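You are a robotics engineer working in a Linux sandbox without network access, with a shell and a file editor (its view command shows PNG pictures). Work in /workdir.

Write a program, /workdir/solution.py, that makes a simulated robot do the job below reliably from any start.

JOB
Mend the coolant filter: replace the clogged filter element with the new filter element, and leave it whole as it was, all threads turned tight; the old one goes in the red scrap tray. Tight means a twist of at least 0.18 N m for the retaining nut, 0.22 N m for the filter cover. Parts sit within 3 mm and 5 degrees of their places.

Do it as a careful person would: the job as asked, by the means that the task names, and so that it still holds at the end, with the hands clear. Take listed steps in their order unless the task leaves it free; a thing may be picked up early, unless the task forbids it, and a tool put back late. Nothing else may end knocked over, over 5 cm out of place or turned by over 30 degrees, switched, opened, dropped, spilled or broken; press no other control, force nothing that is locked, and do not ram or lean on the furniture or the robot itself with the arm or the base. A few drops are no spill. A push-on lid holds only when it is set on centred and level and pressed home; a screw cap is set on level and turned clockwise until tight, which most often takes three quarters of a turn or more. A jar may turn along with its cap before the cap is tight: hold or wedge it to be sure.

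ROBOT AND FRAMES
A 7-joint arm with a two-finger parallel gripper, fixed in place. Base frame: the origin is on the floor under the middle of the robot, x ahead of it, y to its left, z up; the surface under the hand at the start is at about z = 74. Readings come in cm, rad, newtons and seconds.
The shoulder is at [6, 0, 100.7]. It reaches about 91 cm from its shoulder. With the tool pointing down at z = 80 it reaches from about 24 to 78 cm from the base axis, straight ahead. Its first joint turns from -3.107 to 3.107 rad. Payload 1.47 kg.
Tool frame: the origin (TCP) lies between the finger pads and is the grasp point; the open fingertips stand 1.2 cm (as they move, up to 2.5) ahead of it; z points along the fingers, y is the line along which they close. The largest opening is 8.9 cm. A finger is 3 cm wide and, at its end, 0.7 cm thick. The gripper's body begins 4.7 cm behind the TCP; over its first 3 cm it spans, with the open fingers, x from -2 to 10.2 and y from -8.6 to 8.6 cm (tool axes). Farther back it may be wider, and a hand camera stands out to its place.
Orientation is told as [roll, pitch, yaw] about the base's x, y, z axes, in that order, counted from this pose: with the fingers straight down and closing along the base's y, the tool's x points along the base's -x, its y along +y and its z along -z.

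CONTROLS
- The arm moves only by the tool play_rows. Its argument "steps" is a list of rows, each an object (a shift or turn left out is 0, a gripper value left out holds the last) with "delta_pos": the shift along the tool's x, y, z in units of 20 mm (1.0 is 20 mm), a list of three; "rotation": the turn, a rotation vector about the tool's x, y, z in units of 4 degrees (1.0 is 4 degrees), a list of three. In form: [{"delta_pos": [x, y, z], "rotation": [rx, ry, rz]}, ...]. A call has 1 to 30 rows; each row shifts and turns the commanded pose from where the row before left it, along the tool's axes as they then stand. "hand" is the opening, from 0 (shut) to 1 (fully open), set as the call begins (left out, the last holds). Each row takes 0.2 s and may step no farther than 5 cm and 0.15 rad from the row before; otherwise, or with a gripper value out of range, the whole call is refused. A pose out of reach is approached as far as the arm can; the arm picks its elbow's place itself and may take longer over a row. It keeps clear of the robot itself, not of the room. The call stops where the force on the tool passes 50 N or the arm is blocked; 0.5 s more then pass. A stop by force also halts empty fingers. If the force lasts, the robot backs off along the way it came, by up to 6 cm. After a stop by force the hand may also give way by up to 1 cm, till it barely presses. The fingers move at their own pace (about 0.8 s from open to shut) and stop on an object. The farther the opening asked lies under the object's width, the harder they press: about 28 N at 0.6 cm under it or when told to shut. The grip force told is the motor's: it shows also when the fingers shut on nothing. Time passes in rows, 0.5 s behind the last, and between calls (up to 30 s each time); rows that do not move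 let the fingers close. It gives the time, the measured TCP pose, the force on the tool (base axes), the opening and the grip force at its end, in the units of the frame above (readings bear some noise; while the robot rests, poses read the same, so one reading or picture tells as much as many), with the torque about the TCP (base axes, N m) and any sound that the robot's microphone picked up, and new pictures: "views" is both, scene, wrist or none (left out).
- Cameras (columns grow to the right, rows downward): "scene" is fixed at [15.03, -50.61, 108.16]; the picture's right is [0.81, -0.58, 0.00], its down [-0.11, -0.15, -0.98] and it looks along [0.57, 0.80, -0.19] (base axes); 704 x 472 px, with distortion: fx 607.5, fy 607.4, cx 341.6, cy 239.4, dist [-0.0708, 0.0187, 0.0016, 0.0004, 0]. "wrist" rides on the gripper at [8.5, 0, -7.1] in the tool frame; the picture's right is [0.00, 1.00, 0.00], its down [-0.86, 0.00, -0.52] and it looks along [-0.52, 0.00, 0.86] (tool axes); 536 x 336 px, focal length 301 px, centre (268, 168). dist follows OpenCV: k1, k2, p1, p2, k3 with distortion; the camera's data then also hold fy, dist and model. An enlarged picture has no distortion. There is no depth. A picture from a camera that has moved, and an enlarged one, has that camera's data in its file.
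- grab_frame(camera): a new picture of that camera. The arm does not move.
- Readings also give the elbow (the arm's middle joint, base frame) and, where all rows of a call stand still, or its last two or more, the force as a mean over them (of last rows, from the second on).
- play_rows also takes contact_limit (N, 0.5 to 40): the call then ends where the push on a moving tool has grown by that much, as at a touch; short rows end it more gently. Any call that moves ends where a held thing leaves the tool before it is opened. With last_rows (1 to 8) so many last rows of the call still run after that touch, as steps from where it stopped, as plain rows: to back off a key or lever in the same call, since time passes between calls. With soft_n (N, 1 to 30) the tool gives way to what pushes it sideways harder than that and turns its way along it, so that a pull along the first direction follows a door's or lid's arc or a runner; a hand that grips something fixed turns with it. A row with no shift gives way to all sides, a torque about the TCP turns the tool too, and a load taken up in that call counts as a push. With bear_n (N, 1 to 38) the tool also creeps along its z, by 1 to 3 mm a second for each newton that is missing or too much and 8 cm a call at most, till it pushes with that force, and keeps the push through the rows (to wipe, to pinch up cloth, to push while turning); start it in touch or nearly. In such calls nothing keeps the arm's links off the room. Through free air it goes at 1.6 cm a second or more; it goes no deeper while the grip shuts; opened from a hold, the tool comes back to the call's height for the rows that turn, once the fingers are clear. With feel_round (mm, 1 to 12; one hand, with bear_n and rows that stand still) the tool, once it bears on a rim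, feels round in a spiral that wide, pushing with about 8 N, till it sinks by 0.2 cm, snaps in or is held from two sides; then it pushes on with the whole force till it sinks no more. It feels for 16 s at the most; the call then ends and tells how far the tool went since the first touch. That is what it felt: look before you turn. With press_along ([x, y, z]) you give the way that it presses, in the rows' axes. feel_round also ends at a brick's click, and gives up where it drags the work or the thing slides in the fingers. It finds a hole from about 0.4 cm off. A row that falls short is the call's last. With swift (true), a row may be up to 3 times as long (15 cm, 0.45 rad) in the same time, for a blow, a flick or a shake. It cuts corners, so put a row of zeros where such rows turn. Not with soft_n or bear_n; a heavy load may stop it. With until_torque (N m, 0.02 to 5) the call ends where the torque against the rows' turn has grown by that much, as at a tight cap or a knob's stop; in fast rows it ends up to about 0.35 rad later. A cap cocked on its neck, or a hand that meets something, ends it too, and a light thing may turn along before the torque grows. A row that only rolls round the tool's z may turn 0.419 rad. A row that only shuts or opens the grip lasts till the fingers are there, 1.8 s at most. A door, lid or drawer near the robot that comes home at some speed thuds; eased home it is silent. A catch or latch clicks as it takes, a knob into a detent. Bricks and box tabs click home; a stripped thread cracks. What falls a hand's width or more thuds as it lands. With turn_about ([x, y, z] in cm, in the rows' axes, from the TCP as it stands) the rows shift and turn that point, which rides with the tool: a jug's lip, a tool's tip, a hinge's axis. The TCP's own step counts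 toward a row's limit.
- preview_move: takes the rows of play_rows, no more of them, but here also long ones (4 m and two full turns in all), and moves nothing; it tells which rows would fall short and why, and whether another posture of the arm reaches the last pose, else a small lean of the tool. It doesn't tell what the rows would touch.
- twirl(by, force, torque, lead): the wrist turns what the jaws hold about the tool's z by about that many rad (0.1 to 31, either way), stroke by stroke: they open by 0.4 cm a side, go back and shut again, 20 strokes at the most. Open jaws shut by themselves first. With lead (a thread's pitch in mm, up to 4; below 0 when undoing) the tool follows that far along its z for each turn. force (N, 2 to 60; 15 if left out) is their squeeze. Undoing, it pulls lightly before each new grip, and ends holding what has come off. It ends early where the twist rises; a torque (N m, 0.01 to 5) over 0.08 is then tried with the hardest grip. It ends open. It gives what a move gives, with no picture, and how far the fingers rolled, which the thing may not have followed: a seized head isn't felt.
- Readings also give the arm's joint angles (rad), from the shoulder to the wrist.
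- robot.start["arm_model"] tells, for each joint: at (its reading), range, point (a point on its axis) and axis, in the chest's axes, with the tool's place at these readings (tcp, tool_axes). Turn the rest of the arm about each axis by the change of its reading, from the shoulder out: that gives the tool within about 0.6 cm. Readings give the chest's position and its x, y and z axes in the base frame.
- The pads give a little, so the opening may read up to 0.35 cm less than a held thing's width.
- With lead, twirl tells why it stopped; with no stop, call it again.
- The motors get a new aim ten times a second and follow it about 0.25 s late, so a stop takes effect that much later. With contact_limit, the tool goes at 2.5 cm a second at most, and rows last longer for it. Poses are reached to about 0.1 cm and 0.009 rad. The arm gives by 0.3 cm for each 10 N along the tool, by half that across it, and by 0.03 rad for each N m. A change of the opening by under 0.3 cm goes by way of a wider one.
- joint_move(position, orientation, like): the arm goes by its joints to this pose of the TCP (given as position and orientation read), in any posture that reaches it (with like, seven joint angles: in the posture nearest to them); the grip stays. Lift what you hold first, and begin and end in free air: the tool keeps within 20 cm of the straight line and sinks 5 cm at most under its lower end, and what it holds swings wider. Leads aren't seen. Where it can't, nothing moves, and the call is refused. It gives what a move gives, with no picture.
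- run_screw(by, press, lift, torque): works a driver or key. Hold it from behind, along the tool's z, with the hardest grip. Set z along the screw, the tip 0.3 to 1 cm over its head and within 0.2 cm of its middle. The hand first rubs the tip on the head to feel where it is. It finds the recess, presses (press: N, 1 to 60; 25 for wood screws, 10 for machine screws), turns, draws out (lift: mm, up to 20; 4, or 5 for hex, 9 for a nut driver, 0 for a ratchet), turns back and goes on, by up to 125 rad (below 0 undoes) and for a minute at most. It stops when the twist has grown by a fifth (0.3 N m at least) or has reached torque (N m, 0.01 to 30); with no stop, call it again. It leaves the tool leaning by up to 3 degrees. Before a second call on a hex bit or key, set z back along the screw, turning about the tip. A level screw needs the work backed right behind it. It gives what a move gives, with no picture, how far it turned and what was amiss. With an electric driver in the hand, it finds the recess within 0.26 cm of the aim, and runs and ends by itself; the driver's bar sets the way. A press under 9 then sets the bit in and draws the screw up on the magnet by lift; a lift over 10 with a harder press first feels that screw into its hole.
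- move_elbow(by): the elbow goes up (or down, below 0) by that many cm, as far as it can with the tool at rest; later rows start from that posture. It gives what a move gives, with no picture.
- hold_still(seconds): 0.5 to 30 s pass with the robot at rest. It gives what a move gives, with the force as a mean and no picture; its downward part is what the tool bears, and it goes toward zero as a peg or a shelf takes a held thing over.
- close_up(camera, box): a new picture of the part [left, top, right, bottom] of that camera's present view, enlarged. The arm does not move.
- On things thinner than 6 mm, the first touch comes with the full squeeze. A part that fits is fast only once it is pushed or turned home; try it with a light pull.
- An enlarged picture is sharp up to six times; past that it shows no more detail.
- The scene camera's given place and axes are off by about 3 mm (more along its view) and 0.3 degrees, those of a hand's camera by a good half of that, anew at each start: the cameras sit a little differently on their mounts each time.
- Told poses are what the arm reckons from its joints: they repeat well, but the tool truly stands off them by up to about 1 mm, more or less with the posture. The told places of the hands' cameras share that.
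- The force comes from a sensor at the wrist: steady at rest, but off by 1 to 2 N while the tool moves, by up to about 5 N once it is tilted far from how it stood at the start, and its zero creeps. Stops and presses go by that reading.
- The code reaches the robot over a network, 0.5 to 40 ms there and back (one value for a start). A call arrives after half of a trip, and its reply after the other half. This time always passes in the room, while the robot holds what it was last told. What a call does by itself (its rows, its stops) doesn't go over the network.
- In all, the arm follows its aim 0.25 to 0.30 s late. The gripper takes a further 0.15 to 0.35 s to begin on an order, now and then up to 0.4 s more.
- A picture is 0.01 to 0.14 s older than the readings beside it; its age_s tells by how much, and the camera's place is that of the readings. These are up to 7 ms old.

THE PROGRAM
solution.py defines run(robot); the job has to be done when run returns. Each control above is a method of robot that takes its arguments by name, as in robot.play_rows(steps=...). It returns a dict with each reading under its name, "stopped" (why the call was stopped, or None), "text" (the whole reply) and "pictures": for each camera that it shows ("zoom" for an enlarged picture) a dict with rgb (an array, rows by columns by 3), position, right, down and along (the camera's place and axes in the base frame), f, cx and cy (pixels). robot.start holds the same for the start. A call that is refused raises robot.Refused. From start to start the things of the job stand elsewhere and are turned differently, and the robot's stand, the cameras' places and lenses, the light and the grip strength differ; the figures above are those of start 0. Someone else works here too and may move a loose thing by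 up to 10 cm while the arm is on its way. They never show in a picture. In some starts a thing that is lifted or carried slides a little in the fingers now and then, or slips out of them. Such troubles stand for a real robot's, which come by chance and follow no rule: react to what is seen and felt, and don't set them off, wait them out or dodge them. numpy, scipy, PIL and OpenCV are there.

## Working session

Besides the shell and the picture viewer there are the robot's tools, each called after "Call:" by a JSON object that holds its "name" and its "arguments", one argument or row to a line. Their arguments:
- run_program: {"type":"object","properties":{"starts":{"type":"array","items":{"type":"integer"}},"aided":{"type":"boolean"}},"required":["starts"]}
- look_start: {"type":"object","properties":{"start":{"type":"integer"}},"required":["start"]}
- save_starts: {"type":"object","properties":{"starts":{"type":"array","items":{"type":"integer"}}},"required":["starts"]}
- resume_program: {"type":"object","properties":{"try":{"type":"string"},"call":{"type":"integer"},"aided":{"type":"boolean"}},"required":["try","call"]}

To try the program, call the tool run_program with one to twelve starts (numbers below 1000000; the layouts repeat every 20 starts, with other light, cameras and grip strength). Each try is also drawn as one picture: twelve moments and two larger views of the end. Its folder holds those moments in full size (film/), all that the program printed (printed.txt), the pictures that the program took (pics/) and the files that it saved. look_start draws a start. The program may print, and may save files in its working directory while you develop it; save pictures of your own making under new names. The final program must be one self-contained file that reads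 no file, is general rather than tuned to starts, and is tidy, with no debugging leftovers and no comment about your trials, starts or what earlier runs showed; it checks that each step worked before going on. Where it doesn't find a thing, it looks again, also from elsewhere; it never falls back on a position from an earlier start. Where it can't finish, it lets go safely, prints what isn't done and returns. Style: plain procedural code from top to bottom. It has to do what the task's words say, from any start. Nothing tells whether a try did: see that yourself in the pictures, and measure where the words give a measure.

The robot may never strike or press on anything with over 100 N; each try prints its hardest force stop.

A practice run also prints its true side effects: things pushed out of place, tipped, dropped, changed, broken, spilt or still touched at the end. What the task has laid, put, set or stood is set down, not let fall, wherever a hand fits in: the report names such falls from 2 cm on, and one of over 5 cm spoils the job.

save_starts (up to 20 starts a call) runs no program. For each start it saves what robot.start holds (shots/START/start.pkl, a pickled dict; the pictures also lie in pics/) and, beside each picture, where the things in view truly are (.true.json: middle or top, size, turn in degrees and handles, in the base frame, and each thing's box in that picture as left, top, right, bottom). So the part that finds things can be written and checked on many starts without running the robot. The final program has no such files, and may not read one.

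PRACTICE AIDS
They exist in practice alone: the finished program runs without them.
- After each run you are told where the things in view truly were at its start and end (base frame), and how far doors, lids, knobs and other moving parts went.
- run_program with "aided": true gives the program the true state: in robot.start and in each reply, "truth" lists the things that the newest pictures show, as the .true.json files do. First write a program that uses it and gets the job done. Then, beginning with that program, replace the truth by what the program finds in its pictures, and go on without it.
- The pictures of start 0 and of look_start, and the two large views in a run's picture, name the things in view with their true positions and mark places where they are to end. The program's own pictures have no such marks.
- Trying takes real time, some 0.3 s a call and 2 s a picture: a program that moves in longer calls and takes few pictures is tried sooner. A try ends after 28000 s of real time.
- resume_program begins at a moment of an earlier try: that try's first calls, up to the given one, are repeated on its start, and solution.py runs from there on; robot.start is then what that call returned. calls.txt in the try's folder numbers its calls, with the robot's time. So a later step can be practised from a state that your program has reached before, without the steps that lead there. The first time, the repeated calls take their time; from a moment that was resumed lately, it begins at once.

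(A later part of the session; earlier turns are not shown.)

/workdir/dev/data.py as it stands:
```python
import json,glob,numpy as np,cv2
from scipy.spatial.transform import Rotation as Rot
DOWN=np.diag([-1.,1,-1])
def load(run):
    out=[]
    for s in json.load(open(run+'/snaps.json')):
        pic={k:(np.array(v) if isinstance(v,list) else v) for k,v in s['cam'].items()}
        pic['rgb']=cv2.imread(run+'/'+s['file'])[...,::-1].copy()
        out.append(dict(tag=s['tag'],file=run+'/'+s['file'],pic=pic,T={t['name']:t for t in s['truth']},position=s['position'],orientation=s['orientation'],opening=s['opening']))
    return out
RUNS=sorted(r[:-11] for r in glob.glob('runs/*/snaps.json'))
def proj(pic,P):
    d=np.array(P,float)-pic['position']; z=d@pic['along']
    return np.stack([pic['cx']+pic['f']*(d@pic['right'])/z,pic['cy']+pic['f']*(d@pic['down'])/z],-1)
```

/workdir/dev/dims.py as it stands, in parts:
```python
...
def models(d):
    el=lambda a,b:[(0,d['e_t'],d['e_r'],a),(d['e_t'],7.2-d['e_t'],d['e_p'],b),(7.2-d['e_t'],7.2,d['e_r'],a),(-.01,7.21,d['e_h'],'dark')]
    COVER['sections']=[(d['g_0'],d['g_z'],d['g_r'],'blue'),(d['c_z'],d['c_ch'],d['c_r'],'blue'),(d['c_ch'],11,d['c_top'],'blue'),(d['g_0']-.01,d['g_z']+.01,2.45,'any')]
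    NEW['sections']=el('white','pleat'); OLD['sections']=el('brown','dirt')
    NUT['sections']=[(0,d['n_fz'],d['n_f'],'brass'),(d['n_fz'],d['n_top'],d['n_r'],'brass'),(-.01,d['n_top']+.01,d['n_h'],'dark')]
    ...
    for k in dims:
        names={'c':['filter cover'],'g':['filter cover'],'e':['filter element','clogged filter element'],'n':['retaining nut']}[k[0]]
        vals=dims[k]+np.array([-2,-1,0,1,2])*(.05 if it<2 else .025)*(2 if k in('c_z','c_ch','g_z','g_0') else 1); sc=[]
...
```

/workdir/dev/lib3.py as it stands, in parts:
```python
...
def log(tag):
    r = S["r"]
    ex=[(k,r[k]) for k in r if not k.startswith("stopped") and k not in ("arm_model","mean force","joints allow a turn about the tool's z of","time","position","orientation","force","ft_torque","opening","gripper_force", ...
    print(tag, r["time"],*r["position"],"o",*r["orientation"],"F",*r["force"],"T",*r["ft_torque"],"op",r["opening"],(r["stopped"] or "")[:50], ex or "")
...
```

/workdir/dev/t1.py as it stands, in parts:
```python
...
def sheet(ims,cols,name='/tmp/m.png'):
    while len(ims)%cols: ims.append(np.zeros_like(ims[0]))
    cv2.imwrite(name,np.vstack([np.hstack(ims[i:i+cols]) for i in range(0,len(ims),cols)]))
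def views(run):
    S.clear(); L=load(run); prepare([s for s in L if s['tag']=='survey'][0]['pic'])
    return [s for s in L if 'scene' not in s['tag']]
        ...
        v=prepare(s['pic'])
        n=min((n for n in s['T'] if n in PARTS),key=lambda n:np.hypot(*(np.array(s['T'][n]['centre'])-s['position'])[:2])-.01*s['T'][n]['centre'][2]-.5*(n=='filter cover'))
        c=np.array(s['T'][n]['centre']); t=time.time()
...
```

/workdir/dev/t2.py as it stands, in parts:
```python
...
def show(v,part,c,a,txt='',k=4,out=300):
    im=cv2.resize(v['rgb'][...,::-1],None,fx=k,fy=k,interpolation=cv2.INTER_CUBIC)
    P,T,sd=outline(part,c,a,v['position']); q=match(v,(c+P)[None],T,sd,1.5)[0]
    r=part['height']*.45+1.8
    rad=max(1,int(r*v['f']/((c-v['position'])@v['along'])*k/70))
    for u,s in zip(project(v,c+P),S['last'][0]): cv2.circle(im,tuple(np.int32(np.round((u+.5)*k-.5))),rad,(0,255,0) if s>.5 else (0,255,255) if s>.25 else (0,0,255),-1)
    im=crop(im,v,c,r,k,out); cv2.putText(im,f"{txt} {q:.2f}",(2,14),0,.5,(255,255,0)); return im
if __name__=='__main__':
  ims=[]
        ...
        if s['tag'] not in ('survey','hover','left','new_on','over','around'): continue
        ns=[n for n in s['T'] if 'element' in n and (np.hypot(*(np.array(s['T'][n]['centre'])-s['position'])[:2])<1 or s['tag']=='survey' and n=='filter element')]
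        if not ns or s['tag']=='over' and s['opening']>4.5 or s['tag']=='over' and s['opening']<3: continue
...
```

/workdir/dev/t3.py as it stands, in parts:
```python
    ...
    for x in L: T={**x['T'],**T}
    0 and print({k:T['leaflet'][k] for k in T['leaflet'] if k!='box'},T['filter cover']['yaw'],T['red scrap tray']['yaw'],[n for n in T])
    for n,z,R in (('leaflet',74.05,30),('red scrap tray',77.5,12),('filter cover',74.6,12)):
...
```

View /tmp/m.png

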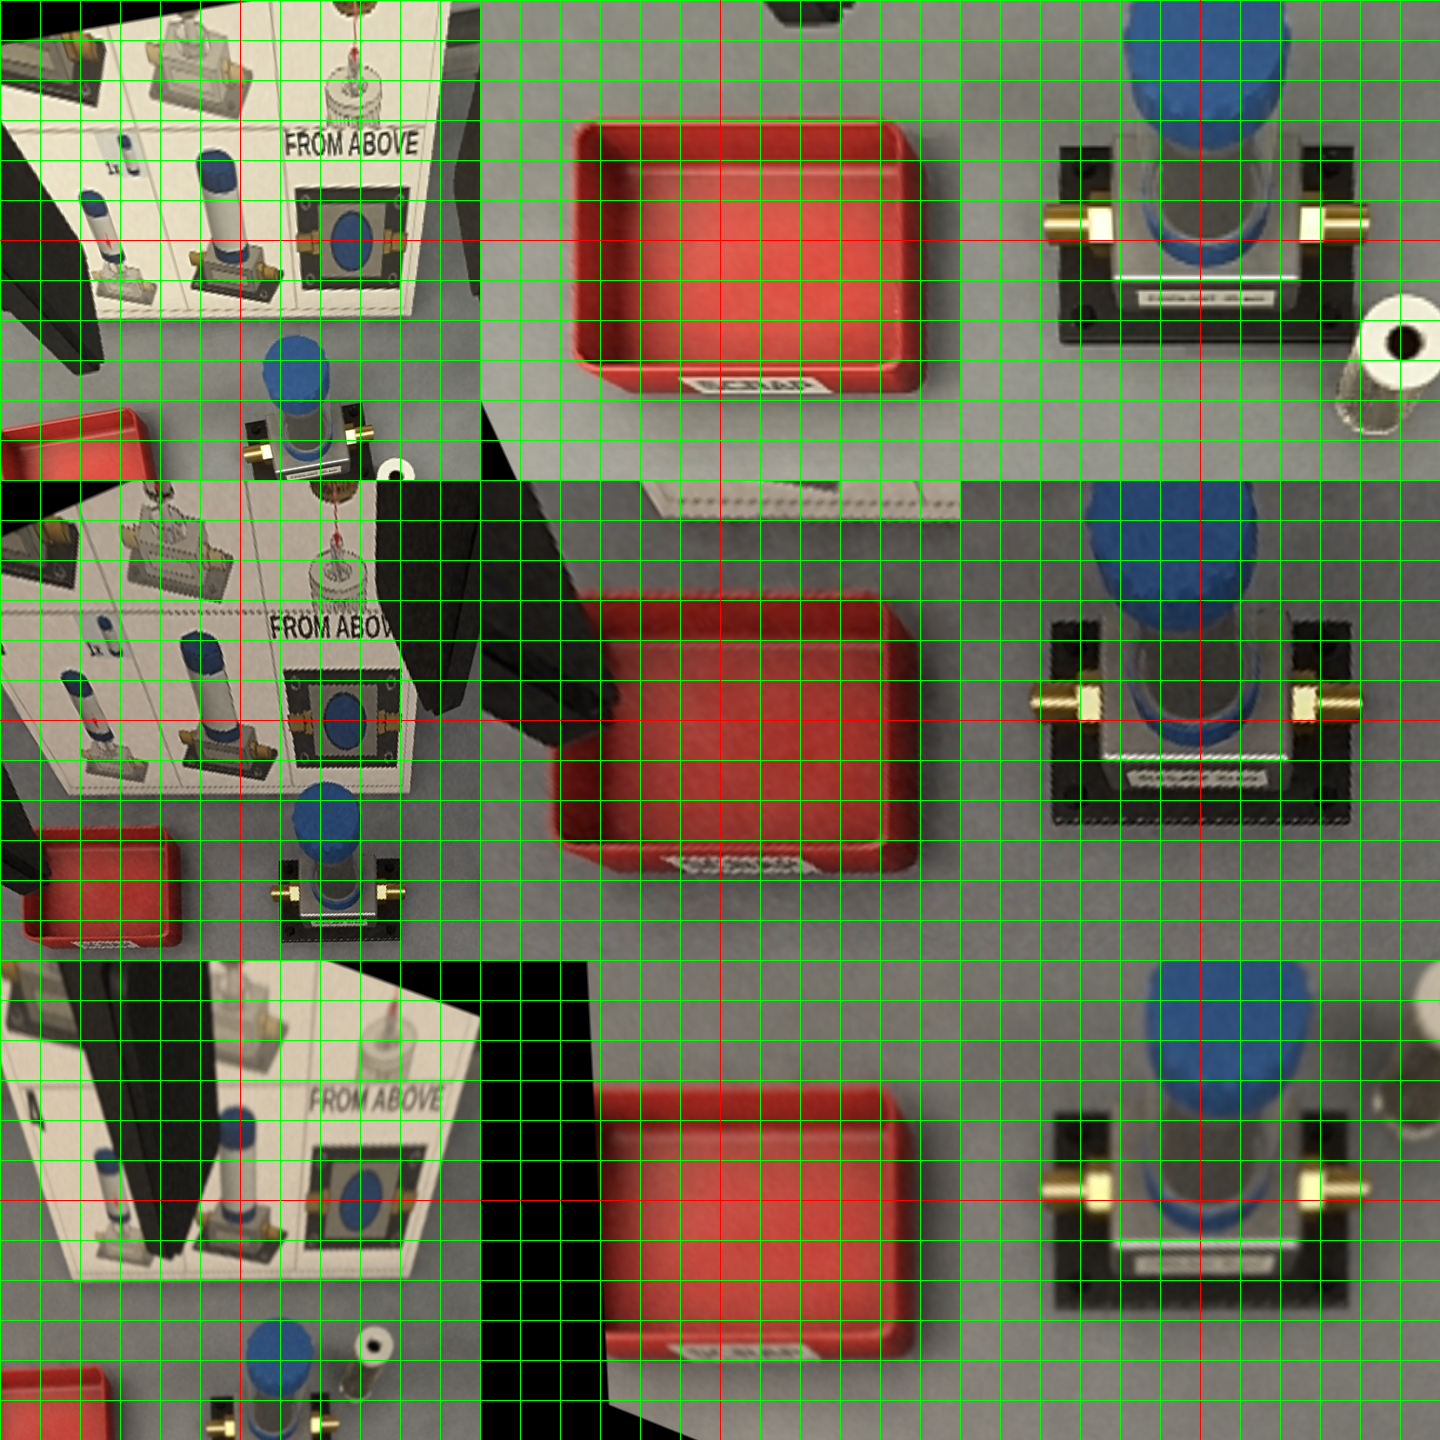

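```bash
cd /workdir && cat > dev/vis.py <<'EOF'
import cv2
import numpy as np
from scipy.spatial.transform import Rotation as Rot

UP = np.array([0.0, 0.0, 1.0])
LEVEL = np.eye(3)[:2]
S = {}
COLOURS = {
    "blue": ((-9, 9), (-9, -0.15), (0.15, 9)),
    "white": ((-0.1, 9), (-0.06, 0.1), (-0.16, 0.06)),
    "pleat": ((-0.9, 0.1), (0.0, 0.1), (-0.18, -0.07)),
    "dark": ((-9, -0.9), (-0.2, 0.5), (-0.9, 0.2)),
    "brown": ((-1.5, 0.3), (0.09, 0.25), (-0.36, -0.18)),
    "dirt": ((-9, -0.9), (0.11, 0.4), (-0.45, -0.15)),
    "brass": ((-1.5, 9), (0.05, 0.4), (-9, -0.42)),
    "red": ((-9, 9), (0.5, 9), (-0.35, 0.3)),
    "black": ((-9, -0.4), (-0.1, 0.12), (-0.15, 0.1)),
    "paper": ((0.2, 9), (-0.06, 0.12), (-0.16, 0.06)),
    "bench": ((-0.45, 0.3), (-0.06, 0.06), (-0.06, 0.06)),
    "clear": ((-9, 9), (-9, 9), (-9, 9)),
}
NAMES = list(COLOURS)
COVER = dict(name="filter cover", height=11.0, radius=2.9, colour="blue", sections=[
    (0, 1.5, 2.82, "blue"), (9, 10.8, 2.88, "blue"), (10.8, 11, 2.75, "blue"), (-0.01, 1.51, 2.45, "clear")])
NEW = dict(name="filter element", height=7.2, radius=2.0, colour="pleat", sections=[
    (0, 0.5, 1.97, "white"), (0.5, 6.7, 1.94, "pleat"), (6.7, 7.2, 1.97, "white"), (0.15, 7.05, 0.76, "dark")])
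OLD = dict(name="clogged filter element", height=7.2, radius=2.0, colour="dirt", sections=[
    (0, 0.5, 1.97, "brown"), (0.5, 6.7, 1.94, "dirt"), (6.7, 7.2, 1.97, "brown"), (0.15, 7.05, 0.76, "dark")])
NUT = dict(name="retaining nut", height=1.8, radius=1.4, colour="brass", sections=[
    (0, 0.28, 1.45, "brass"), (0.28, 1.8, 1.33, "brass"), (0.05, 1.75, 0.37, "dark")])
PLATE = dict(name="filter", colour="black", corners=[(7.5, -5, 0), (7.5, 5, 0), (-7.5, 5, 0), (-7.5, -5, 0), (7.5, -5, 0)])
TRAY = dict(name="scrap tray", colour="red", corners=[(8.3, -6.3, 0), (8.3, 6.3, 0), (-8.3, 6.3, 0), (-8.3, -6.3, 0), (8.3, -6.3, 0)])
LEAFLET = dict(name="leaflet", colour="paper", corners=[(-21, 8, 11.4), (-21, 0, 0), (21, 0, 0), (21, 8, 11.4)])


def unit(v):
    return v / (np.linalg.norm(v, axis=-1, keepdims=True) + 1e-12)


def level(angle):
    return np.array([np.cos(angle), np.sin(angle), 0.0])


def prepare(picture):
    view = dict(picture)
    for key in ("position", "right", "down", "along"):
        view[key] = np.array(picture[key], float)
    light = np.log(cv2.GaussianBlur(picture["rgb"].astype(np.float32), (0, 0), 0.8) + 8)
    if "cast" not in S:
        S["cast"] = np.median(light[:200].reshape(-1, 3), axis=0)
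    light -= S["cast"]
    tone = np.dstack([light.mean(2), light[..., 0] - light[..., 1], light[..., 2] - light[..., 1]])
    grey = (np.hypot(tone[..., 1], tone[..., 2]) < 0.08) & (np.abs(tone[..., 0] + 0.1) < 0.4)
    tone[..., 0] -= np.median(tone[..., 0][grey]) if grey.any() else 0
    view["tone"] = tone
    view["colour"] = {}
    dx = cv2.Sobel(tone, cv2.CV_32F, 1, 0) / 8 * np.float32([1, 2, 2])
    dy = cv2.Sobel(tone, cv2.CV_32F, 0, 1) / 8 * np.float32([1, 2, 2])
    way = np.dstack([(dx * dx - dy * dy).sum(2), (2 * dx * dy).sum(2)])
    peak = cv2.dilate(np.linalg.norm(way, axis=2), np.ones((5, 5), np.uint8))
    view["edges"] = {0: way / (peak + EPS ** 2)[..., None]}
    return view
EPS = 0.022


def colour(view, name):
    if name not in view["colour"]:
        low, high = np.float32(COLOURS[name]).T
        off = np.maximum(low - view["tone"], view["tone"] - high) / np.float32([0.3, 0.07, 0.07])
        like = np.clip(1 - off, 0, 1).prod(2)
        if name == "brass":
            like = np.maximum(like, 0.7 * (view["tone"][..., 0] > 0.3) * (view["tone"][..., 2] < -0.15))
        view["colour"][name] = like.astype(np.float32)
    return view["colour"][name]


def project(view, points):
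    d = (points - view["position"]) @ np.array([view["right"], view["down"], view["along"]]).T
    return d[..., :2] / np.maximum(d[..., 2:], 0.1) * view["f"] + (view["cx"], view["cy"])


def on_plane(view, pixels, z):
    d = (pixels - (view["cx"], view["cy"])) / view["f"]
    rays = view["along"] + d[..., :1] * view["right"] + d[..., 1:] * view["down"]
    return view["position"] + rays * (z - view["position"][2]) / np.minimum(rays[..., 2:], -0.05)


def sample(image, pixels):
    return cv2.remap(image, pixels.astype(np.float32), None, cv2.INTER_LINEAR)


def first_hit(part, eye, rays):
    near, found = np.full(len(rays), np.inf), np.full(len(rays), -1)
    a, b = (rays[:, :2] ** 2).sum(1) + 1e-9, rays[:, :2] @ eye[:2]
    for z0, z1, r, name in part["sections"]:
        q = b * b - a * (eye[:2] @ eye[:2] - r * r)
        root = np.sqrt(np.maximum(q, 0))
        t0, t1 = (z0 - eye[2]) / (rays[:, 2] + 1e-9), (z1 - eye[2]) / (rays[:, 2] + 1e-9)
        enter = np.maximum(np.minimum(t0, t1), (-b - root) / a)
        hit = (q > 0) & (enter < np.minimum(np.maximum(t0, t1), (root - b) / a))
        hit &= enter - 0.5 * (name == "dark") < near
        near[hit], found[hit] = enter[hit], NAMES.index(name)
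    return found


def outline(view, part, centre, axis):
    points, steps = [], []
    if "corners" in part:
        corners = np.array(part["corners"]) @ np.array([axis, np.cross(UP, axis), UP])
        for a, b in zip(corners, corners[1:]):
            points.append(np.linspace(a, b, 22)[1:-1])
            steps.append(np.tile((b - a) / 21, (20, 1)))
        return np.concatenate(points), np.concatenate(steps), np.tile([NAMES.index(part["colour"]), -1], (20 * len(points), 1))
    sight = view["position"] - centre
    across = sight - (sight @ axis) * axis + 1e-6
    eye = np.array([np.linalg.norm(across), 0, sight @ axis + part["height"] / 2])
    frame = np.array([unit(across), np.cross(axis, unit(across)), axis])
    for z0, z1, r, name in part["sections"]:
        angles, gap = np.linspace(0, 2 * np.pi, 12 + 2 * int(7 * r), endpoint=False, retstep=True)
        c, s, one = np.cos(angles), np.sin(angles), np.ones_like(angles)
        for z in (z0, z1):
            points.append(np.stack([r * c, r * s, z * one], 1))
            steps.append(np.stack([-s, c, 0 * one], 1) * r * gap * (1 + (name == "dark")))
        c = min(1, r / eye[0])
        count = int(np.ceil((z1 - z0) / 0.4))
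        for side in (1, -1):
            points.append([[r * c, side * r * np.sqrt(1 - c * c), z0 + (z1 - z0) * (k + 0.5) / count] for k in range(count)])
            steps.append(np.tile(UP * (z1 - z0) / count, (count, 1)))
    points, steps = np.concatenate(points), np.concatenate(steps)
    normals = unit(np.cross(steps, points - eye))
    probe = 2.5 * np.linalg.norm(sight) / view["f"]
    rays = np.concatenate([points + k * normals - eye for k in (0.015, -0.015, probe, -probe)])
    seen = first_hit(part, eye, unit(rays)).reshape(4, -1).T
    keep = (seen[:, 0] != seen[:, 1]) & (seen[:, 2] != seen[:, 3]) & (seen[:, :2] != NAMES.index("clear")).all(1)
    return (points[keep] - UP * part["height"] / 2) @ frame, steps[keep] @ frame, seen[keep, 2:]


def match(view, points, steps, sides, blur):
    """points: poses x samples x 3"""
    if blur not in view["edges"]:
        view["edges"][blur] = cv2.GaussianBlur(view["edges"][0], (0, 0), blur) * float(np.hypot(1, blur / 1.1))
    pixels = project(view, points).astype(np.float32)
    middle = points.mean(0)
    way = project(view, middle + steps / 2) - project(view, middle - steps / 2)
    weights = np.linalg.norm(way, axis=1)
    normal = np.float32(unit(way)[:, ::-1] * (1, -1))
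    edges = sample(view["edges"][blur], pixels)
    score = np.minimum(edges[..., 0] * (normal[:, 0] ** 2 - normal[:, 1] ** 2) + edges[..., 1] * 2 * normal.prod(1), 1)
    for side, sign in ((0, 1), (1, -1)):
        for index in set(sides[:, side]) - {-1}:
            rows = sides[:, side] == index
            like = sample(colour(view, NAMES[index]), pixels[:, rows] + sign * (2.5 + 0.2 * blur) * normal[rows])
            score[:, rows] *= 0.1 + 0.9 * like
    S['last'] = score
    return score @ weights / weights.sum()


def refine(view, part, centre, axis, shifts, turns=(), spread=1.0):
    """shifts, turns: vectors that span the freedom"""
    rng = np.random.default_rng(0)
    shifts, turns = np.reshape(shifts, (-1, 3)), np.reshape(turns, (-1, 3))
    pixel = np.linalg.norm(centre - view["position"]) / view["f"]
    while spread > 0.3 * pixel:
        points, steps, sides = outline(view, part, centre, axis)
        draws = rng.uniform(-spread, spread, (300, len(shifts) + len(turns)))
        draws[0] = 0
        moved = centre + draws[:, :len(shifts)] @ shifts
        turned = Rot.from_rotvec(draws[:, len(shifts):] @ turns).as_matrix()
        blur = 3 if spread > 7 * pixel else 1.5 if spread > 2 * pixel else 0.7
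        best = match(view, moved[:, None] + points @ turned.transpose(0, 2, 1), steps, sides, blur).argmax()
        centre, axis = moved[best], turned[best] @ axis
        spread *= 0.6
    points, steps, sides = outline(view, part, centre, axis)
    return float(match(view, (centre + points)[None], steps, sides, 1.5)[0]), centre, axis


def search(view, part, stances, allowed=None):
    """stances: (height of the centre, axis)"""
    rows, columns = view["rgb"].shape[:2]
    present = colour(view, part["colour"])
    grid = np.mgrid[0:48:4, 0:48:4].reshape(2, -1).T
    guesses = []
    for top in range(0, rows, 48):
        for left in range(0, columns, 48):
            if present[max(0, top - 16):top + 64, max(0, left - 16):left + 64].sum() < 60:
                continue
            for z, axis in stances:
                centres = on_plane(view, grid + (left, top), z)
                if allowed: centres = centres[allowed(centres)]
                if len(centres):
                    points, steps, sides = outline(view, part, centres.mean(0), axis)
                    scores = match(view, centres[:, None] + points, steps, sides, 3)
                    guesses.append((scores.max(), centres[scores.argmax()], axis))
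    guesses.sort(key=lambda guess: -guess[0])
    turn = UP * (0.1 if "corners" in part else 0.25)
    found = [refine(view, part, centre, axis, LEVEL, turn, 0.8) for _, centre, axis in guesses[:8]]
    return sorted(found, key=lambda fit: -fit[0])
EOF
sed -i 's/outline(part,c,a,view\[.position.\])/outline(view,part,c,a)/' dev/t1.py; sed -i 's/outline(part,c,a,v\[.position.\])/outline(v,part,c,a)/' dev/t2.py
cat > dev/t4.py <<'EOF'
import sys; sys.path.insert(0,'dev')
from t2 import *
def truth(L):
    T={}
    for x in L: T={**x['T'],**T}
    return T
def rep(found,c,tol=1.5):
    good=[f for f in found if np.hypot(*(f[1]-c)[:2])<tol]; bad=[f for f in found if np.hypot(*(f[1]-c)[:2])>4]
    return f"{good[0][0] if good else 0:.2f}/{bad[0][0] if bad else 0:.2f}"
if __name__=='__main__':
  for run in RUNS[:-1]:
    L=views(run); T=truth(load(run)); s=L[0]; v=prepare(s['pic']); t=time.time()
    F=np.array(T['filter cover']['centre']); out=[run[5:]]
    f=search(v,COVER,[(83.5,UP)]); out+=['cov',rep(f,F)]; A=f[0][1]
    f=search(v,NEW,[(77.6,UP)]); out+=['new',rep(f,np.array(T['filter element']['centre']))]
    f=search(v,TRAY,[(77.5,level(a)) for a in np.arange(0,np.pi,.2)]); out+=['tray',rep(f,np.array(T['red scrap tray']['top']),2.5)]
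    f=max((refine(v,PLATE,A*[1,1,0]+74.6*UP,level(a),LEVEL*.5,UP*.15) for a in np.arange(0,np.pi,.26)),key=lambda f:f[0])
    out+=['plate',f"{f[0]:.2f}",f"{(np.degrees(np.arctan2(f[2][1],f[2][0]))-T['filter cover']['yaw']+90)%180-90:.1f}"]
    y=np.radians(T['leaflet']['yaw']); c=np.array(T['leaflet']['centre'])-9.65*level(y+np.pi/2)
    az=np.arctan2(A[1],A[0])
    f=search(v,LEAFLET,[(74.1,level(az-np.pi/2+a)) for a in np.arange(-.8,.8,.07)]); out+=['leaf',rep(f,c,2.5),(f[0][1]-c)[:2].round(1)]
    print(*out,round(time.time()-t,1))
EOF
python dev/t4.py
```

```text
013_start0 cov 0.64/0.22 new 0.50/0.20 tray 0.69/0.37 plate 0.52 0.1 leaf 0.64/0.39 [ 0.4 -0.5] 2.1
013_start16 cov 0.55/0.17 new 0.52/0.14 tray 0.72/0.31 plate 0.44 0.1 leaf 0.34/0.38 [18.7  4.7] 2.0
014_start1 cov 0.68/0.23 new 0.59/0.20 tray 0.59/0.00 plate 0.58 0.2 leaf 0.68/0.44 [-0.  -0.2] 2.1
014_start2 cov 0.60/0.16 new 0.00/0.18 tray 0.70/0.00 plate 0.50 0.2 leaf 0.52/0.31 [0.4 0.7] 2.1
014_start3 cov 0.57/0.21 new 0.48/0.17 tray 0.70/0.00 plate 0.44 0.0 leaf 0.53/0.39 [-0.2 -0.5] 2.0
014_start4 cov 0.63/0.21 new 0.50/0.17 tray 0.70/0.00 plate 0.51 0.1 leaf 0.53/0.40 [-0.1  0.1] 2.0
014_start5 cov 0.64/0.23 new 0.51/0.20 tray 0.77/0.00 plate 0.58 -0.4 leaf 0.62/0.42 [ 0.1 -0.1] 1.9
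014_start6 cov 0.64/0.25 new 0.63/0.19 tray 0.64/0.41 plate 0.58 -0.1 leaf 0.49/0.37 [0.3 0.1] 2.0
014_start7 cov 0.67/0.25 new 0.35/0.20 tray 0.62/0.38 plate 0.57 0.1 leaf 0.64/0.39 [ 0.5 -0.9] 1.8
014_start8 cov 0.64/0.24 new 0.54/0.21 tray 0.78/0.36 plate 0.60 0.1 leaf 0.58/0.40 [-0.1 -0.5] 1.8
015_start10 cov 0.64/0.16 new 0.27/0.20 tray 0.74/0.30 plate 0.53 -0.1 leaf 0.58/0.39 [ 0.4 -0.3] 1.9
015_start11 cov 0.67/0.23 new 0.50/0.16 tray 0.55/0.00 plate 0.52 -0.1 leaf 0.63/0.34 [ 0.3 -0.4] 1.8
015_start12 cov 0.65/0.24 new 0.29/0.20 tray 0.59/0.30 plate 0.47 -0.3 leaf 0.62/0.33 [ 0.3 -0.7] 1.9
015_start13 cov 0.63/0.25 new 0.55/0.23 tray 0.80/0.36 plate 0.58 -0.2 leaf 0.55/0.33 [-0.2 -0.5] 2.0
015_start14 cov 0.65/0.24 new 0.51/0.25 tray 0.51/0.31 plate 0.53 0.1 leaf 0.63/0.38 [ 0.6 -0.3] 1.9
015_start15 cov 0.58/0.20 new 0.51/0.19 tray 0.49/0.32 plate 0.44 0.2 leaf 0.47/0.35 [0.4 0.8] 1.9
015_start17 cov 0.65/0.16 new 0.53/0.18 tray 0.68/0.00 plate 0.49 -0.0 leaf 0.51/0.36 [0.  0.2] 1.9
015_start18 cov 0.60/0.24 new 0.52/0.18 tray 0.73/0.00 plate 0.50 0.3 leaf 0.54/0.38 [-0.  0.] 1.9
015_start19 cov 0.66/0.24 new 0.26/0.16 tray 0.56/0.34 plate 0.50 0.2 leaf 0.53/0.35 [0.2 0.2] 1.9
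015_start20 cov 0.65/0.24 new 0.47/0.19 tray 0.61/0.00 plate 0.51 0.3 leaf 0.74/0.38 [-0.5 -0. ] 2.0
015_start25 cov 0.64/0.21 new 0.53/0.20 tray 0.61/0.00 plate 0.50 0.0 leaf 0.59/0.39 [-0.   0.2] 1.9
015_start9 cov 0.63/0.19 new 0.46/0.19 tray 0.40/0.28 plate 0.47 -0.1 leaf 0.55/0.45 [-0.1 -0.1] 1.9
```

```bash
cd /workdir && cat > dev/t5.py <<'EOF'
import sys; sys.path.insert(0,'dev')
from t4 import *
def stances(part,table=74):
    both=part in (NUT,COVER)
    return [(table+part['height']/2,UP)]+[(table+part['height']/2,-UP)]*both+[(table+part['radius'],level(a)) for a in np.arange(0,np.pi*(1+both),np.pi/10)]
ims=[]
for run in RUNS[:-1]:
    for s in views(run):
        for n,t in s['T'].items():
            if n in PARTS and (t['tilt']>10 or s['tag'].startswith('lost') and t['centre'][2]<76):
                v=prepare(s['pic']); c=np.array(t['centre']); u=project(v,c)
                if not(0<u[0]<536 and 0<u[1]<336) or len(ims)>39: continue
                t0=time.time(); f=search(v,PARTS[n],stances(PARTS[n]))
                if not f: print(run,s['tag'],n,'none'); continue
                print(run[5:],s['tag'],n,t['tilt'],t['yaw'],rep(f,c),(f[0][1]-c).round(1),f[0][2].round(2),[round(x[0],2) for x in f[:4]],round(np.linalg.norm(c-v['position'])),round(time.time()-t0,1))
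                ims.append(show(v,PARTS[n],f[0][1],f[0][2],s['tag'],out=200))
sheet(ims,8)
EOF
python dev/t5.py
```

```text
013_start0 hover retaining nut 96 24.0 0.49/0.00 [-0.1  0.   0. ] [-0.49  0.87  0.  ] [0.49, 0.49, 0.43, 0.43] 18 0.3
013_start0 around retaining nut 96 24.0 0.46/0.00 [-0.1  0.   0. ] [-0.54  0.84  0.  ] [0.46, 0.46, 0.45, 0.45] 12 0.3
013_start0 lifted retaining nut 90 0.0 0.00/0.35 [ 12.8   1.6 -16.1] [ 0.12 -0.99  0.  ] [0.35, 0.26, 0.25, 0.24] 12 0.4
013_start0 over retaining nut 90 2.0 0.00/0.34 [ 29.4 -19.3 -14. ] [0.32 0.95 0.  ] [0.34, 0.31, 0.28, 0.27] 12 0.6
014_start5 lost retaining nut 0 32.0 0.73/0.00 [-0.   0.3  0. ] [0. 0. 1.] [0.73, 0.63, 0.42, 0.41] 25 0.3
014_start5 lost_high retaining nut 0 32.0 0.74/0.00 [0.  0.3 0. ] [0. 0. 1.] [0.74, 0.7, 0.46, 0.45] 37 0.4
015_start15 around filter element 90 -117.0 0.17/0.09 [-0.1 -0.   0. ] [-0.9   0.44  0.  ] [0.17, 0.14, 0.14, 0.09] 19 2.1
015_start15 hover filter element 90 -117.0 0.39/0.15 [-0.2 -0.   0. ] [-0.89  0.45  0.  ] [0.39, 0.39, 0.15, 0.14] 22 2.2
015_start15 around filter element 90 -117.0 0.37/0.00 [-0.2 -0.   0. ] [-0.89  0.46  0.  ] [0.37, 0.37, 0.37, 0.37] 14 2.1
015_start15 lifted filter element 90 -115.0 0.35/0.18 [-0.2  0.   0.1] [-0.91  0.42  0.  ] [0.35, 0.35, 0.35, 0.18] 25 1.9
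015_start15 over filter element 90 -115.0 0.00/0.29 [-3.8 22.2  0.1] [ 1.   -0.01  0.  ] [0.29, 0.29, 0.25, 0.21] 38 2.1
015_start15 new_on filter element 90 -115.0 0.36/0.28 [-0.2  0.   0.1] [-0.91  0.42  0.  ] [0.36, 0.28, 0.28, 0.27] 40 2.0
015_start15 lifted filter element 90 -115.0 0.49/0.14 [-0.1 -0.1  0.1] [-0.91  0.42  0.  ] [0.49, 0.49, 0.49, 0.18] 44 1.9
015_start15 over filter element 90 -115.0 0.30/0.18 [0.1 0.1 0.1] [-0.92  0.38  0.  ] [0.3, 0.3, 0.3, 0.18] 40 2.1
015_start15 over filter element 90 -115.0 0.00/0.20 [18.9 26.   0.1] [-0.  1.  0.] [0.2, 0.18, 0.18, 0.15] 45 1.8
015_start17 around filter cover 18 9.0 0.00/0.17 [ 3.5 -0.1 -3.2] [0.97 0.22 0.  ] [0.22, 0.19, 0.19, 0.17] 16 0.9
015_start18 lost retaining nut 0 65.0 0.71/0.00 [ 0.1 -0.1  0. ] [0. 0. 1.] [0.71, 0.63, 0.38, 0.38] 27 0.4
015_start18 lost_high retaining nut 0 65.0 0.72/0.00 [ 0.2 -0.1  0. ] [0. 0. 1.] [0.72, 0.68, 0.46, 0.46] 37 0.4
015_start25 lost clogged filter element 90 87.0 0.54/0.00 [-0.1  0.1  0. ] [ 1.   -0.05  0.  ] [0.54, 0.54, 0.54, 0.54] 38 0.5
015_start25 lost_high clogged filter element 90 87.0 0.48/0.08 [-0. -0.  0.] [ 1.   -0.04  0.  ] [0.48, 0.48, 0.48, 0.28] 44 0.4
015_start25 lost_near clogged filter element 90 87.0 0.56/0.00 [-0.1 -0.1  0. ] [ 1.   -0.05  0.  ] [0.56, 0.56, 0.56, 0.56] 30 0.6
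015_start25 lost_near retaining nut 0 101.0 0.64/0.00 [-0.2 -0.   0. ] [0. 0. 1.] [0.64, 0.59, 0.56, 0.56] 44 0.5
015_start25 lost_near clogged filter element 90 87.0 0.47/0.00 [-0.2  0.   0. ] [-1.    0.05  0.  ] [0.47, 0.46, 0.46, 0.46] 30 0.6
```

View /tmp/m.png

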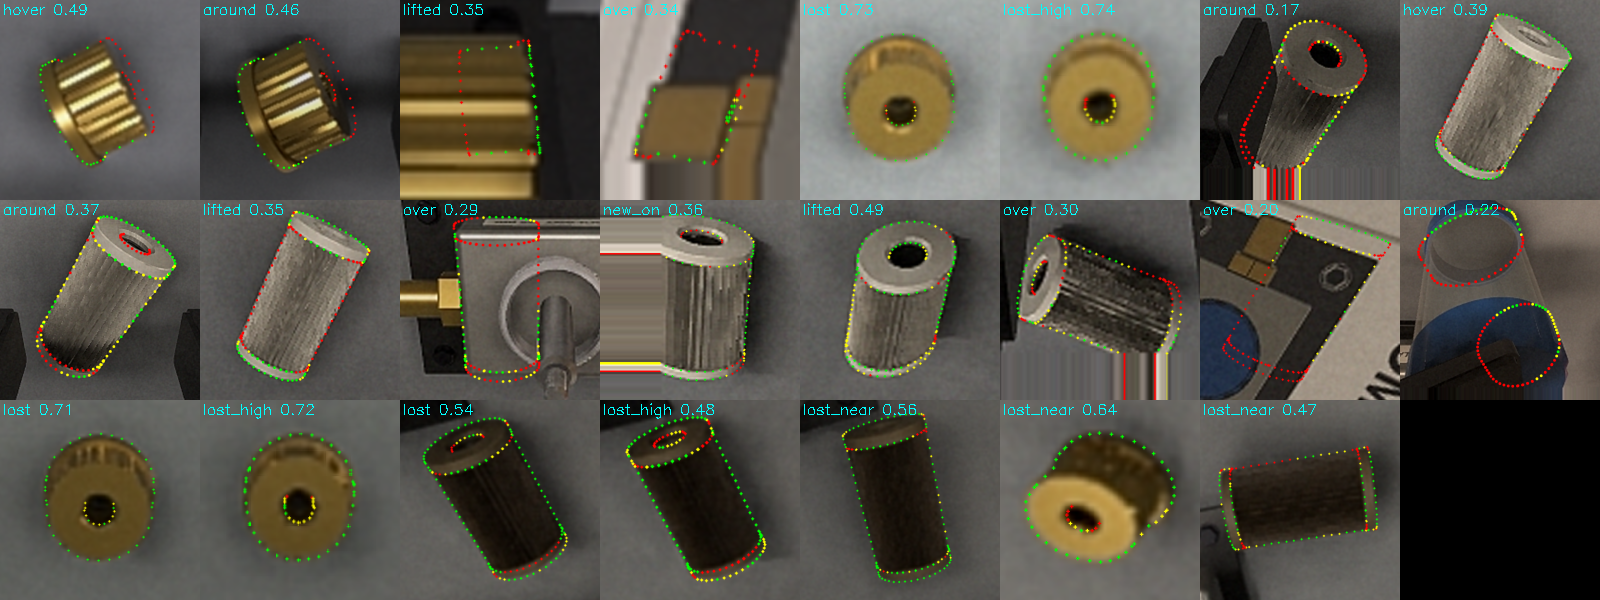

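```bash
cd /workdir && sed -i 's/"pleat": ((-0.9, 0.1)/"pleat": ((-1.0, 0.3)/' dev/vis.py && cat > dev/t6.py <<'EOF'
import sys; sys.path.insert(0,'dev')
from t4 import *
def calibrate(fits,z):
    A,b=[np.diag([1/.2,1/.2,1/.35,1/.005,1/.005,1/.005,0,0])],[np.zeros(8)]
    for v,c in fits:
        axes=np.array([v['right'],v['down'],v['along']]); ray=c-v['position']; d=np.linalg.norm(ray)
        J=np.hstack([-axes.T,-np.cross(axes,ray).T,LEVEL.T])
        n=np.outer(ray,ray)/d**2; W=((np.eye(3)-n)+n*WZ)/(.02+.001*d)
        A.append(W@J); b.append(W@(c-UP*z))
    x=np.linalg.lstsq(np.vstack(A),np.concatenate(b),rcond=None)[0]
    return x,np.abs(np.vstack(A)@x-np.concatenate(b))[8:].max()
def corrected(pic,x):
    axes=np.array([pic['right'],pic['down'],pic['along']]); p=dict(pic)
    p['position']=pic['position']+x[:3]@axes
    p['right'],p['down'],p['along']=Rot.from_rotvec(x[3:6]@axes).apply(axes)
    return p
E={}; 
for run in RUNS[:-1]:
    L=views(run); T=truth(load(run)); F=np.array(T['filter cover']['centre'])
    fits=[]
    for s in L:
        if s['tag'] in('survey','cal') and 'filter cover' in s['T']:
            v=prepare(s['pic']); q,c,a=refine(v,COVER,F,UP,np.eye(3),spread=1.0)
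            if q>.4: fits.append((v,c))
    if len(fits)<5: continue
    for WZ in (None,.1,.3):
        x,res=calibrate(fits,83.5) if WZ else (np.zeros(8),0)
        if WZ==.3: print(run[5:],x[:3].round(2),np.degrees(x[3:6]).round(2),(x[6:]-F[:2]).round(2),round(res,1))
        for s in L:
            if s['tag'] not in ('hover','around','over','left'): continue
            ns=[n for n in s['T'] if n in PARTS and s['T'][n]['tilt']<.5 and np.hypot(*(np.array(s['T'][n]['centre'])-s['position'])[:2])<1]
            if not ns: continue
            n=max(ns,key=lambda n:s['T'][n]['centre'][2]+10*(n=='filter cover')); c=np.array(s['T'][n]['centre'])
            v=prepare(corrected(s['pic'],x)); X=np.cross(v['right'],UP)*-1; X=unit(X*[1,1,0])
            q,c2,a=refine(v,PARTS[n],c+[.3,.3,0],UP,LEVEL); q3,c3,a=refine(v,PARTS[n],c2,UP,np.eye(3),spread=.6)
            E.setdefault((n,s['tag'],WZ),[]).append([q,(c2-c)@X,(c2-c)@v['right'],q3,(c3-c)@X,(c3-c)[2]])
for k in sorted(E,key=str):
    if k[2]==.1 and k[1]!='hover': continue
    e=np.array(E[k]); print(k[0][:9],k[1],k[2],len(e),'q',e[:,0].min().round(2),e[:,0].mean().round(2),'mean',e[:,[1,2,4,5]].mean(0).round(2),'sd',e[:,[1,2,4,5]].std(0).round(2),'max',np.abs(e[:,[1,2,4,5]]).max(0).round(2))
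EOF
time python dev/t6.py
```

```text
013_start0 [0.03 0.04 0.13] [-0.11  0.04 -0.02] [-0.    0.04] 1.5
013_start16 [-0.02  0.19 -0.11] [-0.27  0.05 -0.04] [-0.02  0.01] 2.2
014_start1 [ 0.02  0.07 -0.03] [-0.15  0.    0.08] [0. 0.] 1.9
014_start2 [-0.11  0.02 -0.28] [ 0.08  0.03 -0.08] [-0.08  0.16] 1.8
014_start3 [ 0.05  0.09 -0.63] [-0.16  0.22 -0.02] [-0.01  0.01] 1.2
014_start4 [-0.08  0.12  0.02] [-0.17 -0.12 -0.02] [-0.04  0.04] 1.6
014_start5 [-0.16  0.11 -0.03] [-0.16 -0.03 -0.12] [0.01 0.05] 1.8
014_start6 [ 0.07  0.07 -0.17] [ 0.01  0.05 -0.04] [ 0.03 -0.01] 3.2
014_start7 [ 0.15 -0.01 -0.12] [-0.09  0.15 -0.01] [-0.    0.02] 1.8
014_start8 [-0.01  0.19 -0.17] [-0.01  0.12  0.07] [ 0.01 -0.02] 1.2
015_start10 [-0.08 -0.07 -0.09] [-0.18 -0.01 -0.06] [0.02 0.  ] 1.8
015_start11 [0.06 0.1  0.14] [-0.02 -0.02  0.04] [-0.    0.01] 1.2
015_start12 [ 0.08 -0.01  0.1 ] [-0.08  0.18 -0.02] [0.   0.07] 1.3
015_start13 [ 0.02  0.24 -0.31] [-0.19  0.23  0.03] [-0.05 -0.05] 2.0
015_start14 [-0.21  0.1  -0.16] [ 0.05 -0.07 -0.01] [-0.02  0.11] 1.6
015_start15 [-0.03  0.2   0.2 ] [ 0.03 -0.   -0.02] [0.02 0.02] 1.7
015_start17 [-0.01  0.2   0.16] [-0.   -0.06 -0.02] [-0.01  0.04] 1.2
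015_start18 [ 0.19  0.04 -0.53] [-0.12 -0.09  0.05] [-0.02  0.02] 1.6
015_start19 [0.15 0.1  0.12] [-0.07  0.04  0.  ] [-0.06  0.06] 1.5
015_start20 [ 0.11  0.09 -0.32] [-0.3  0.1  0.1] [-0.01  0.06] 2.2
015_start25 [ 0.04  0.01 -0.23] [-0.14  0.08 -0.06] [-0.08  0.02] 1.9
015_start9 [0.01 0.2  0.16] [-0.17  0.12  0.  ] [0.   0.02] 0.7
clogged f around 0.3 20 q 0.35 0.41 mean [-0.04  0.03 -0.07 -0.04] sd [0.05 0.04 0.04 0.03] max [0.15 0.15 0.14 0.09]
clogged f around None 20 q 0.22 0.35 mean [ 0.05  0.01 -0.03 -0.18] sd [0.14 0.13 0.15 0.2 ] max [0.27 0.34 0.34 0.7 ]
clogged f hover 0.1 20 q 0.46 0.54 mean [-0.01  0.03 -0.03 -0.02] sd [0.04 0.04 0.05 0.06] max [0.09 0.14 0.1  0.14]
clogged f hover 0.3 20 q 0.47 0.54 mean [-0.02  0.03 -0.01  0.03] sd [0.04 0.04 0.04 0.05] max [0.08 0.14 0.09 0.14]
clogged f hover None 20 q 0.43 0.52 mean [ 0.11  0.    0.06 -0.11] sd [0.09 0.14 0.14 0.19] max [0.29 0.34 0.28 0.62]
clogged f left 0.3 19 q 0.7 0.77 mean [-0.05  0.02 -0.13 -0.17] sd [0.03 0.05 0.05 0.06] max [0.1  0.12 0.22 0.29]
clogged f left None 19 q 0.55 0.74 mean [ 0.08 -0.   -0.05 -0.29] sd [0.1  0.14 0.16 0.21] max [0.26 0.31 0.37 0.76]
filter co around 0.3 17 q 0.42 0.54 mean [ 0.01  0.02  0.01 -0.  ] sd [0.05 0.05 0.04 0.05] max [0.1  0.1  0.13 0.11]
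filter co around None 17 q 0.28 0.46 mean [ 0.14 -0.    0.09 -0.12] sd [0.1  0.12 0.14 0.18] max [0.36 0.28 0.34 0.62]
filter co hover 0.1 18 q 0.65 0.72 mean [ 0.01  0.02 -0.02 -0.06] sd [0.05 0.05 0.05 0.05] max [0.09 0.12 0.11 0.17]
filter co hover 0.3 18 q 0.65 0.72 mean [ 0.    0.02 -0.   -0.01] sd [0.05 0.05 0.05 0.05] max [0.11 0.12 0.13 0.09]
filter co hover None 18 q 0.45 0.68 mean [ 0.17 -0.01  0.09 -0.11] sd [0.1  0.14 0.14 0.18] max [0.37 0.27 0.35 0.64]
filter co left 0.3 20 q 0.67 0.72 mean [ 0.02  0.02  0.01 -0.03] sd [0.06 0.05 0.06 0.05] max [0.15 0.1  0.2  0.1 ]
filter co left None 20 q 0.46 0.68 mean [ 0.17 -0.02  0.08 -0.16] sd [0.09 0.15 0.14 0.19] max [0.38 0.28 0.33 0.64]
filter co over 0.3 14 q 0.42 0.51 mean [ 0.03  0.03  0.01 -0.03] sd [0.06 0.06 0.06 0.04] max [0.14 0.16 0.13 0.09]
filter co over None 14 q 0.31 0.42 mean [ 0.14  0.02  0.07 -0.16] sd [0.09 0.14 0.12 0.21] max [0.32 0.4  0.28 0.7 ]
filter el around 0.3 18 q 0.35 0.44 mean [-0.08  0.01 -0.08  0.01] sd [0.06 0.04 0.06 0.05] max [0.22 0.08 0.14 0.11]
filter el around None 18 q 0.31 0.41 mean [ 0.04 -0.01 -0.03 -0.13] sd [0.13 0.14 0.15 0.2 ] max [0.27 0.32 0.35 0.67]
filter el hover 0.1 19 q 0.58 0.63 mean [-0.06  0.02 -0.04  0.04] sd [0.07 0.03 0.07 0.07] max [0.19 0.08 0.16 0.2 ]
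filter el hover 0.3 19 q 0.58 0.63 mean [-0.07  0.02 -0.02  0.09] sd [0.07 0.04 0.08 0.08] max [0.19 0.08 0.17 0.23]
filter el hover None 19 q 0.48 0.62 mean [ 0.07 -0.01  0.05 -0.05] sd [0.11 0.13 0.16 0.19] max [0.26 0.31 0.32 0.6 ]
filter el over 0.3 17 q 0.32 0.38 mean [-0.08  0.03 -0.04  0.08] sd [0.06 0.05 0.11 0.15] max [0.19 0.13 0.19 0.35]
filter el over None 17 q 0.29 0.37 mean [ 0.01  0.    0.01 -0.  ] sd [0.08 0.14 0.16 0.28] max [0.16 0.33 0.39 0.76]
retaining around 0.3 18 q 0.7 0.78 mean [-0.07  0.01 -0.13 -0.07] sd [0.06 0.05 0.06 0.07] max [0.22 0.12 0.22 0.17]
retaining around None 18 q 0.39 0.7 mean [ 0.1  -0.01 -0.08 -0.22] sd [0.11 0.13 0.18 0.2 ] max [0.3  0.3  0.44 0.74]
retaining hover 0.1 21 q 0.66 0.71 mean [-0.04  0.02 -0.2  -0.31] sd [0.04 0.04 0.09 0.15] max [0.12 0.11 0.37 0.57]
retaining hover 0.3 21 q 0.66 0.72 mean [-0.05  0.02 -0.18 -0.26] sd [0.04 0.04 0.08 0.12] max [0.14 0.11 0.36 0.51]
retaining hover None 21 q 0.54 0.69 mean [ 0.1  -0.01 -0.11 -0.39] sd [0.11 0.13 0.19 0.26] max [0.31 0.31 0.48 0.97]
retaining left 0.3 19 q 0.68 0.73 mean [-0.02  0.02 -0.17 -0.32] sd [0.05 0.05 0.07 0.11] max [0.11 0.09 0.32 0.59]
retaining left None 19 q 0.61 0.71 mean [ 0.11 -0.01 -0.11 -0.49] sd [0.1  0.14 0.17 0.23] max [0.31 0.32 0.38 0.86]
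retaining over 0.3 16 q 0.04 0.4 mean [-0.16  0.01 -0.46 -0.32] sd [0.46 0.04 0.6  0.17] max [1.94 0.09 2.7  0.71]
retaining over None 16 q 0.04 0.32 mean [ 0.09 -0.01 -0.33 -0.36] sd [0.27 0.12 0.48 0.29] max [0.89 0.31 2.09 0.88]
real	1m5.861s
user	1m5.533s
sys	0m0.516s
```

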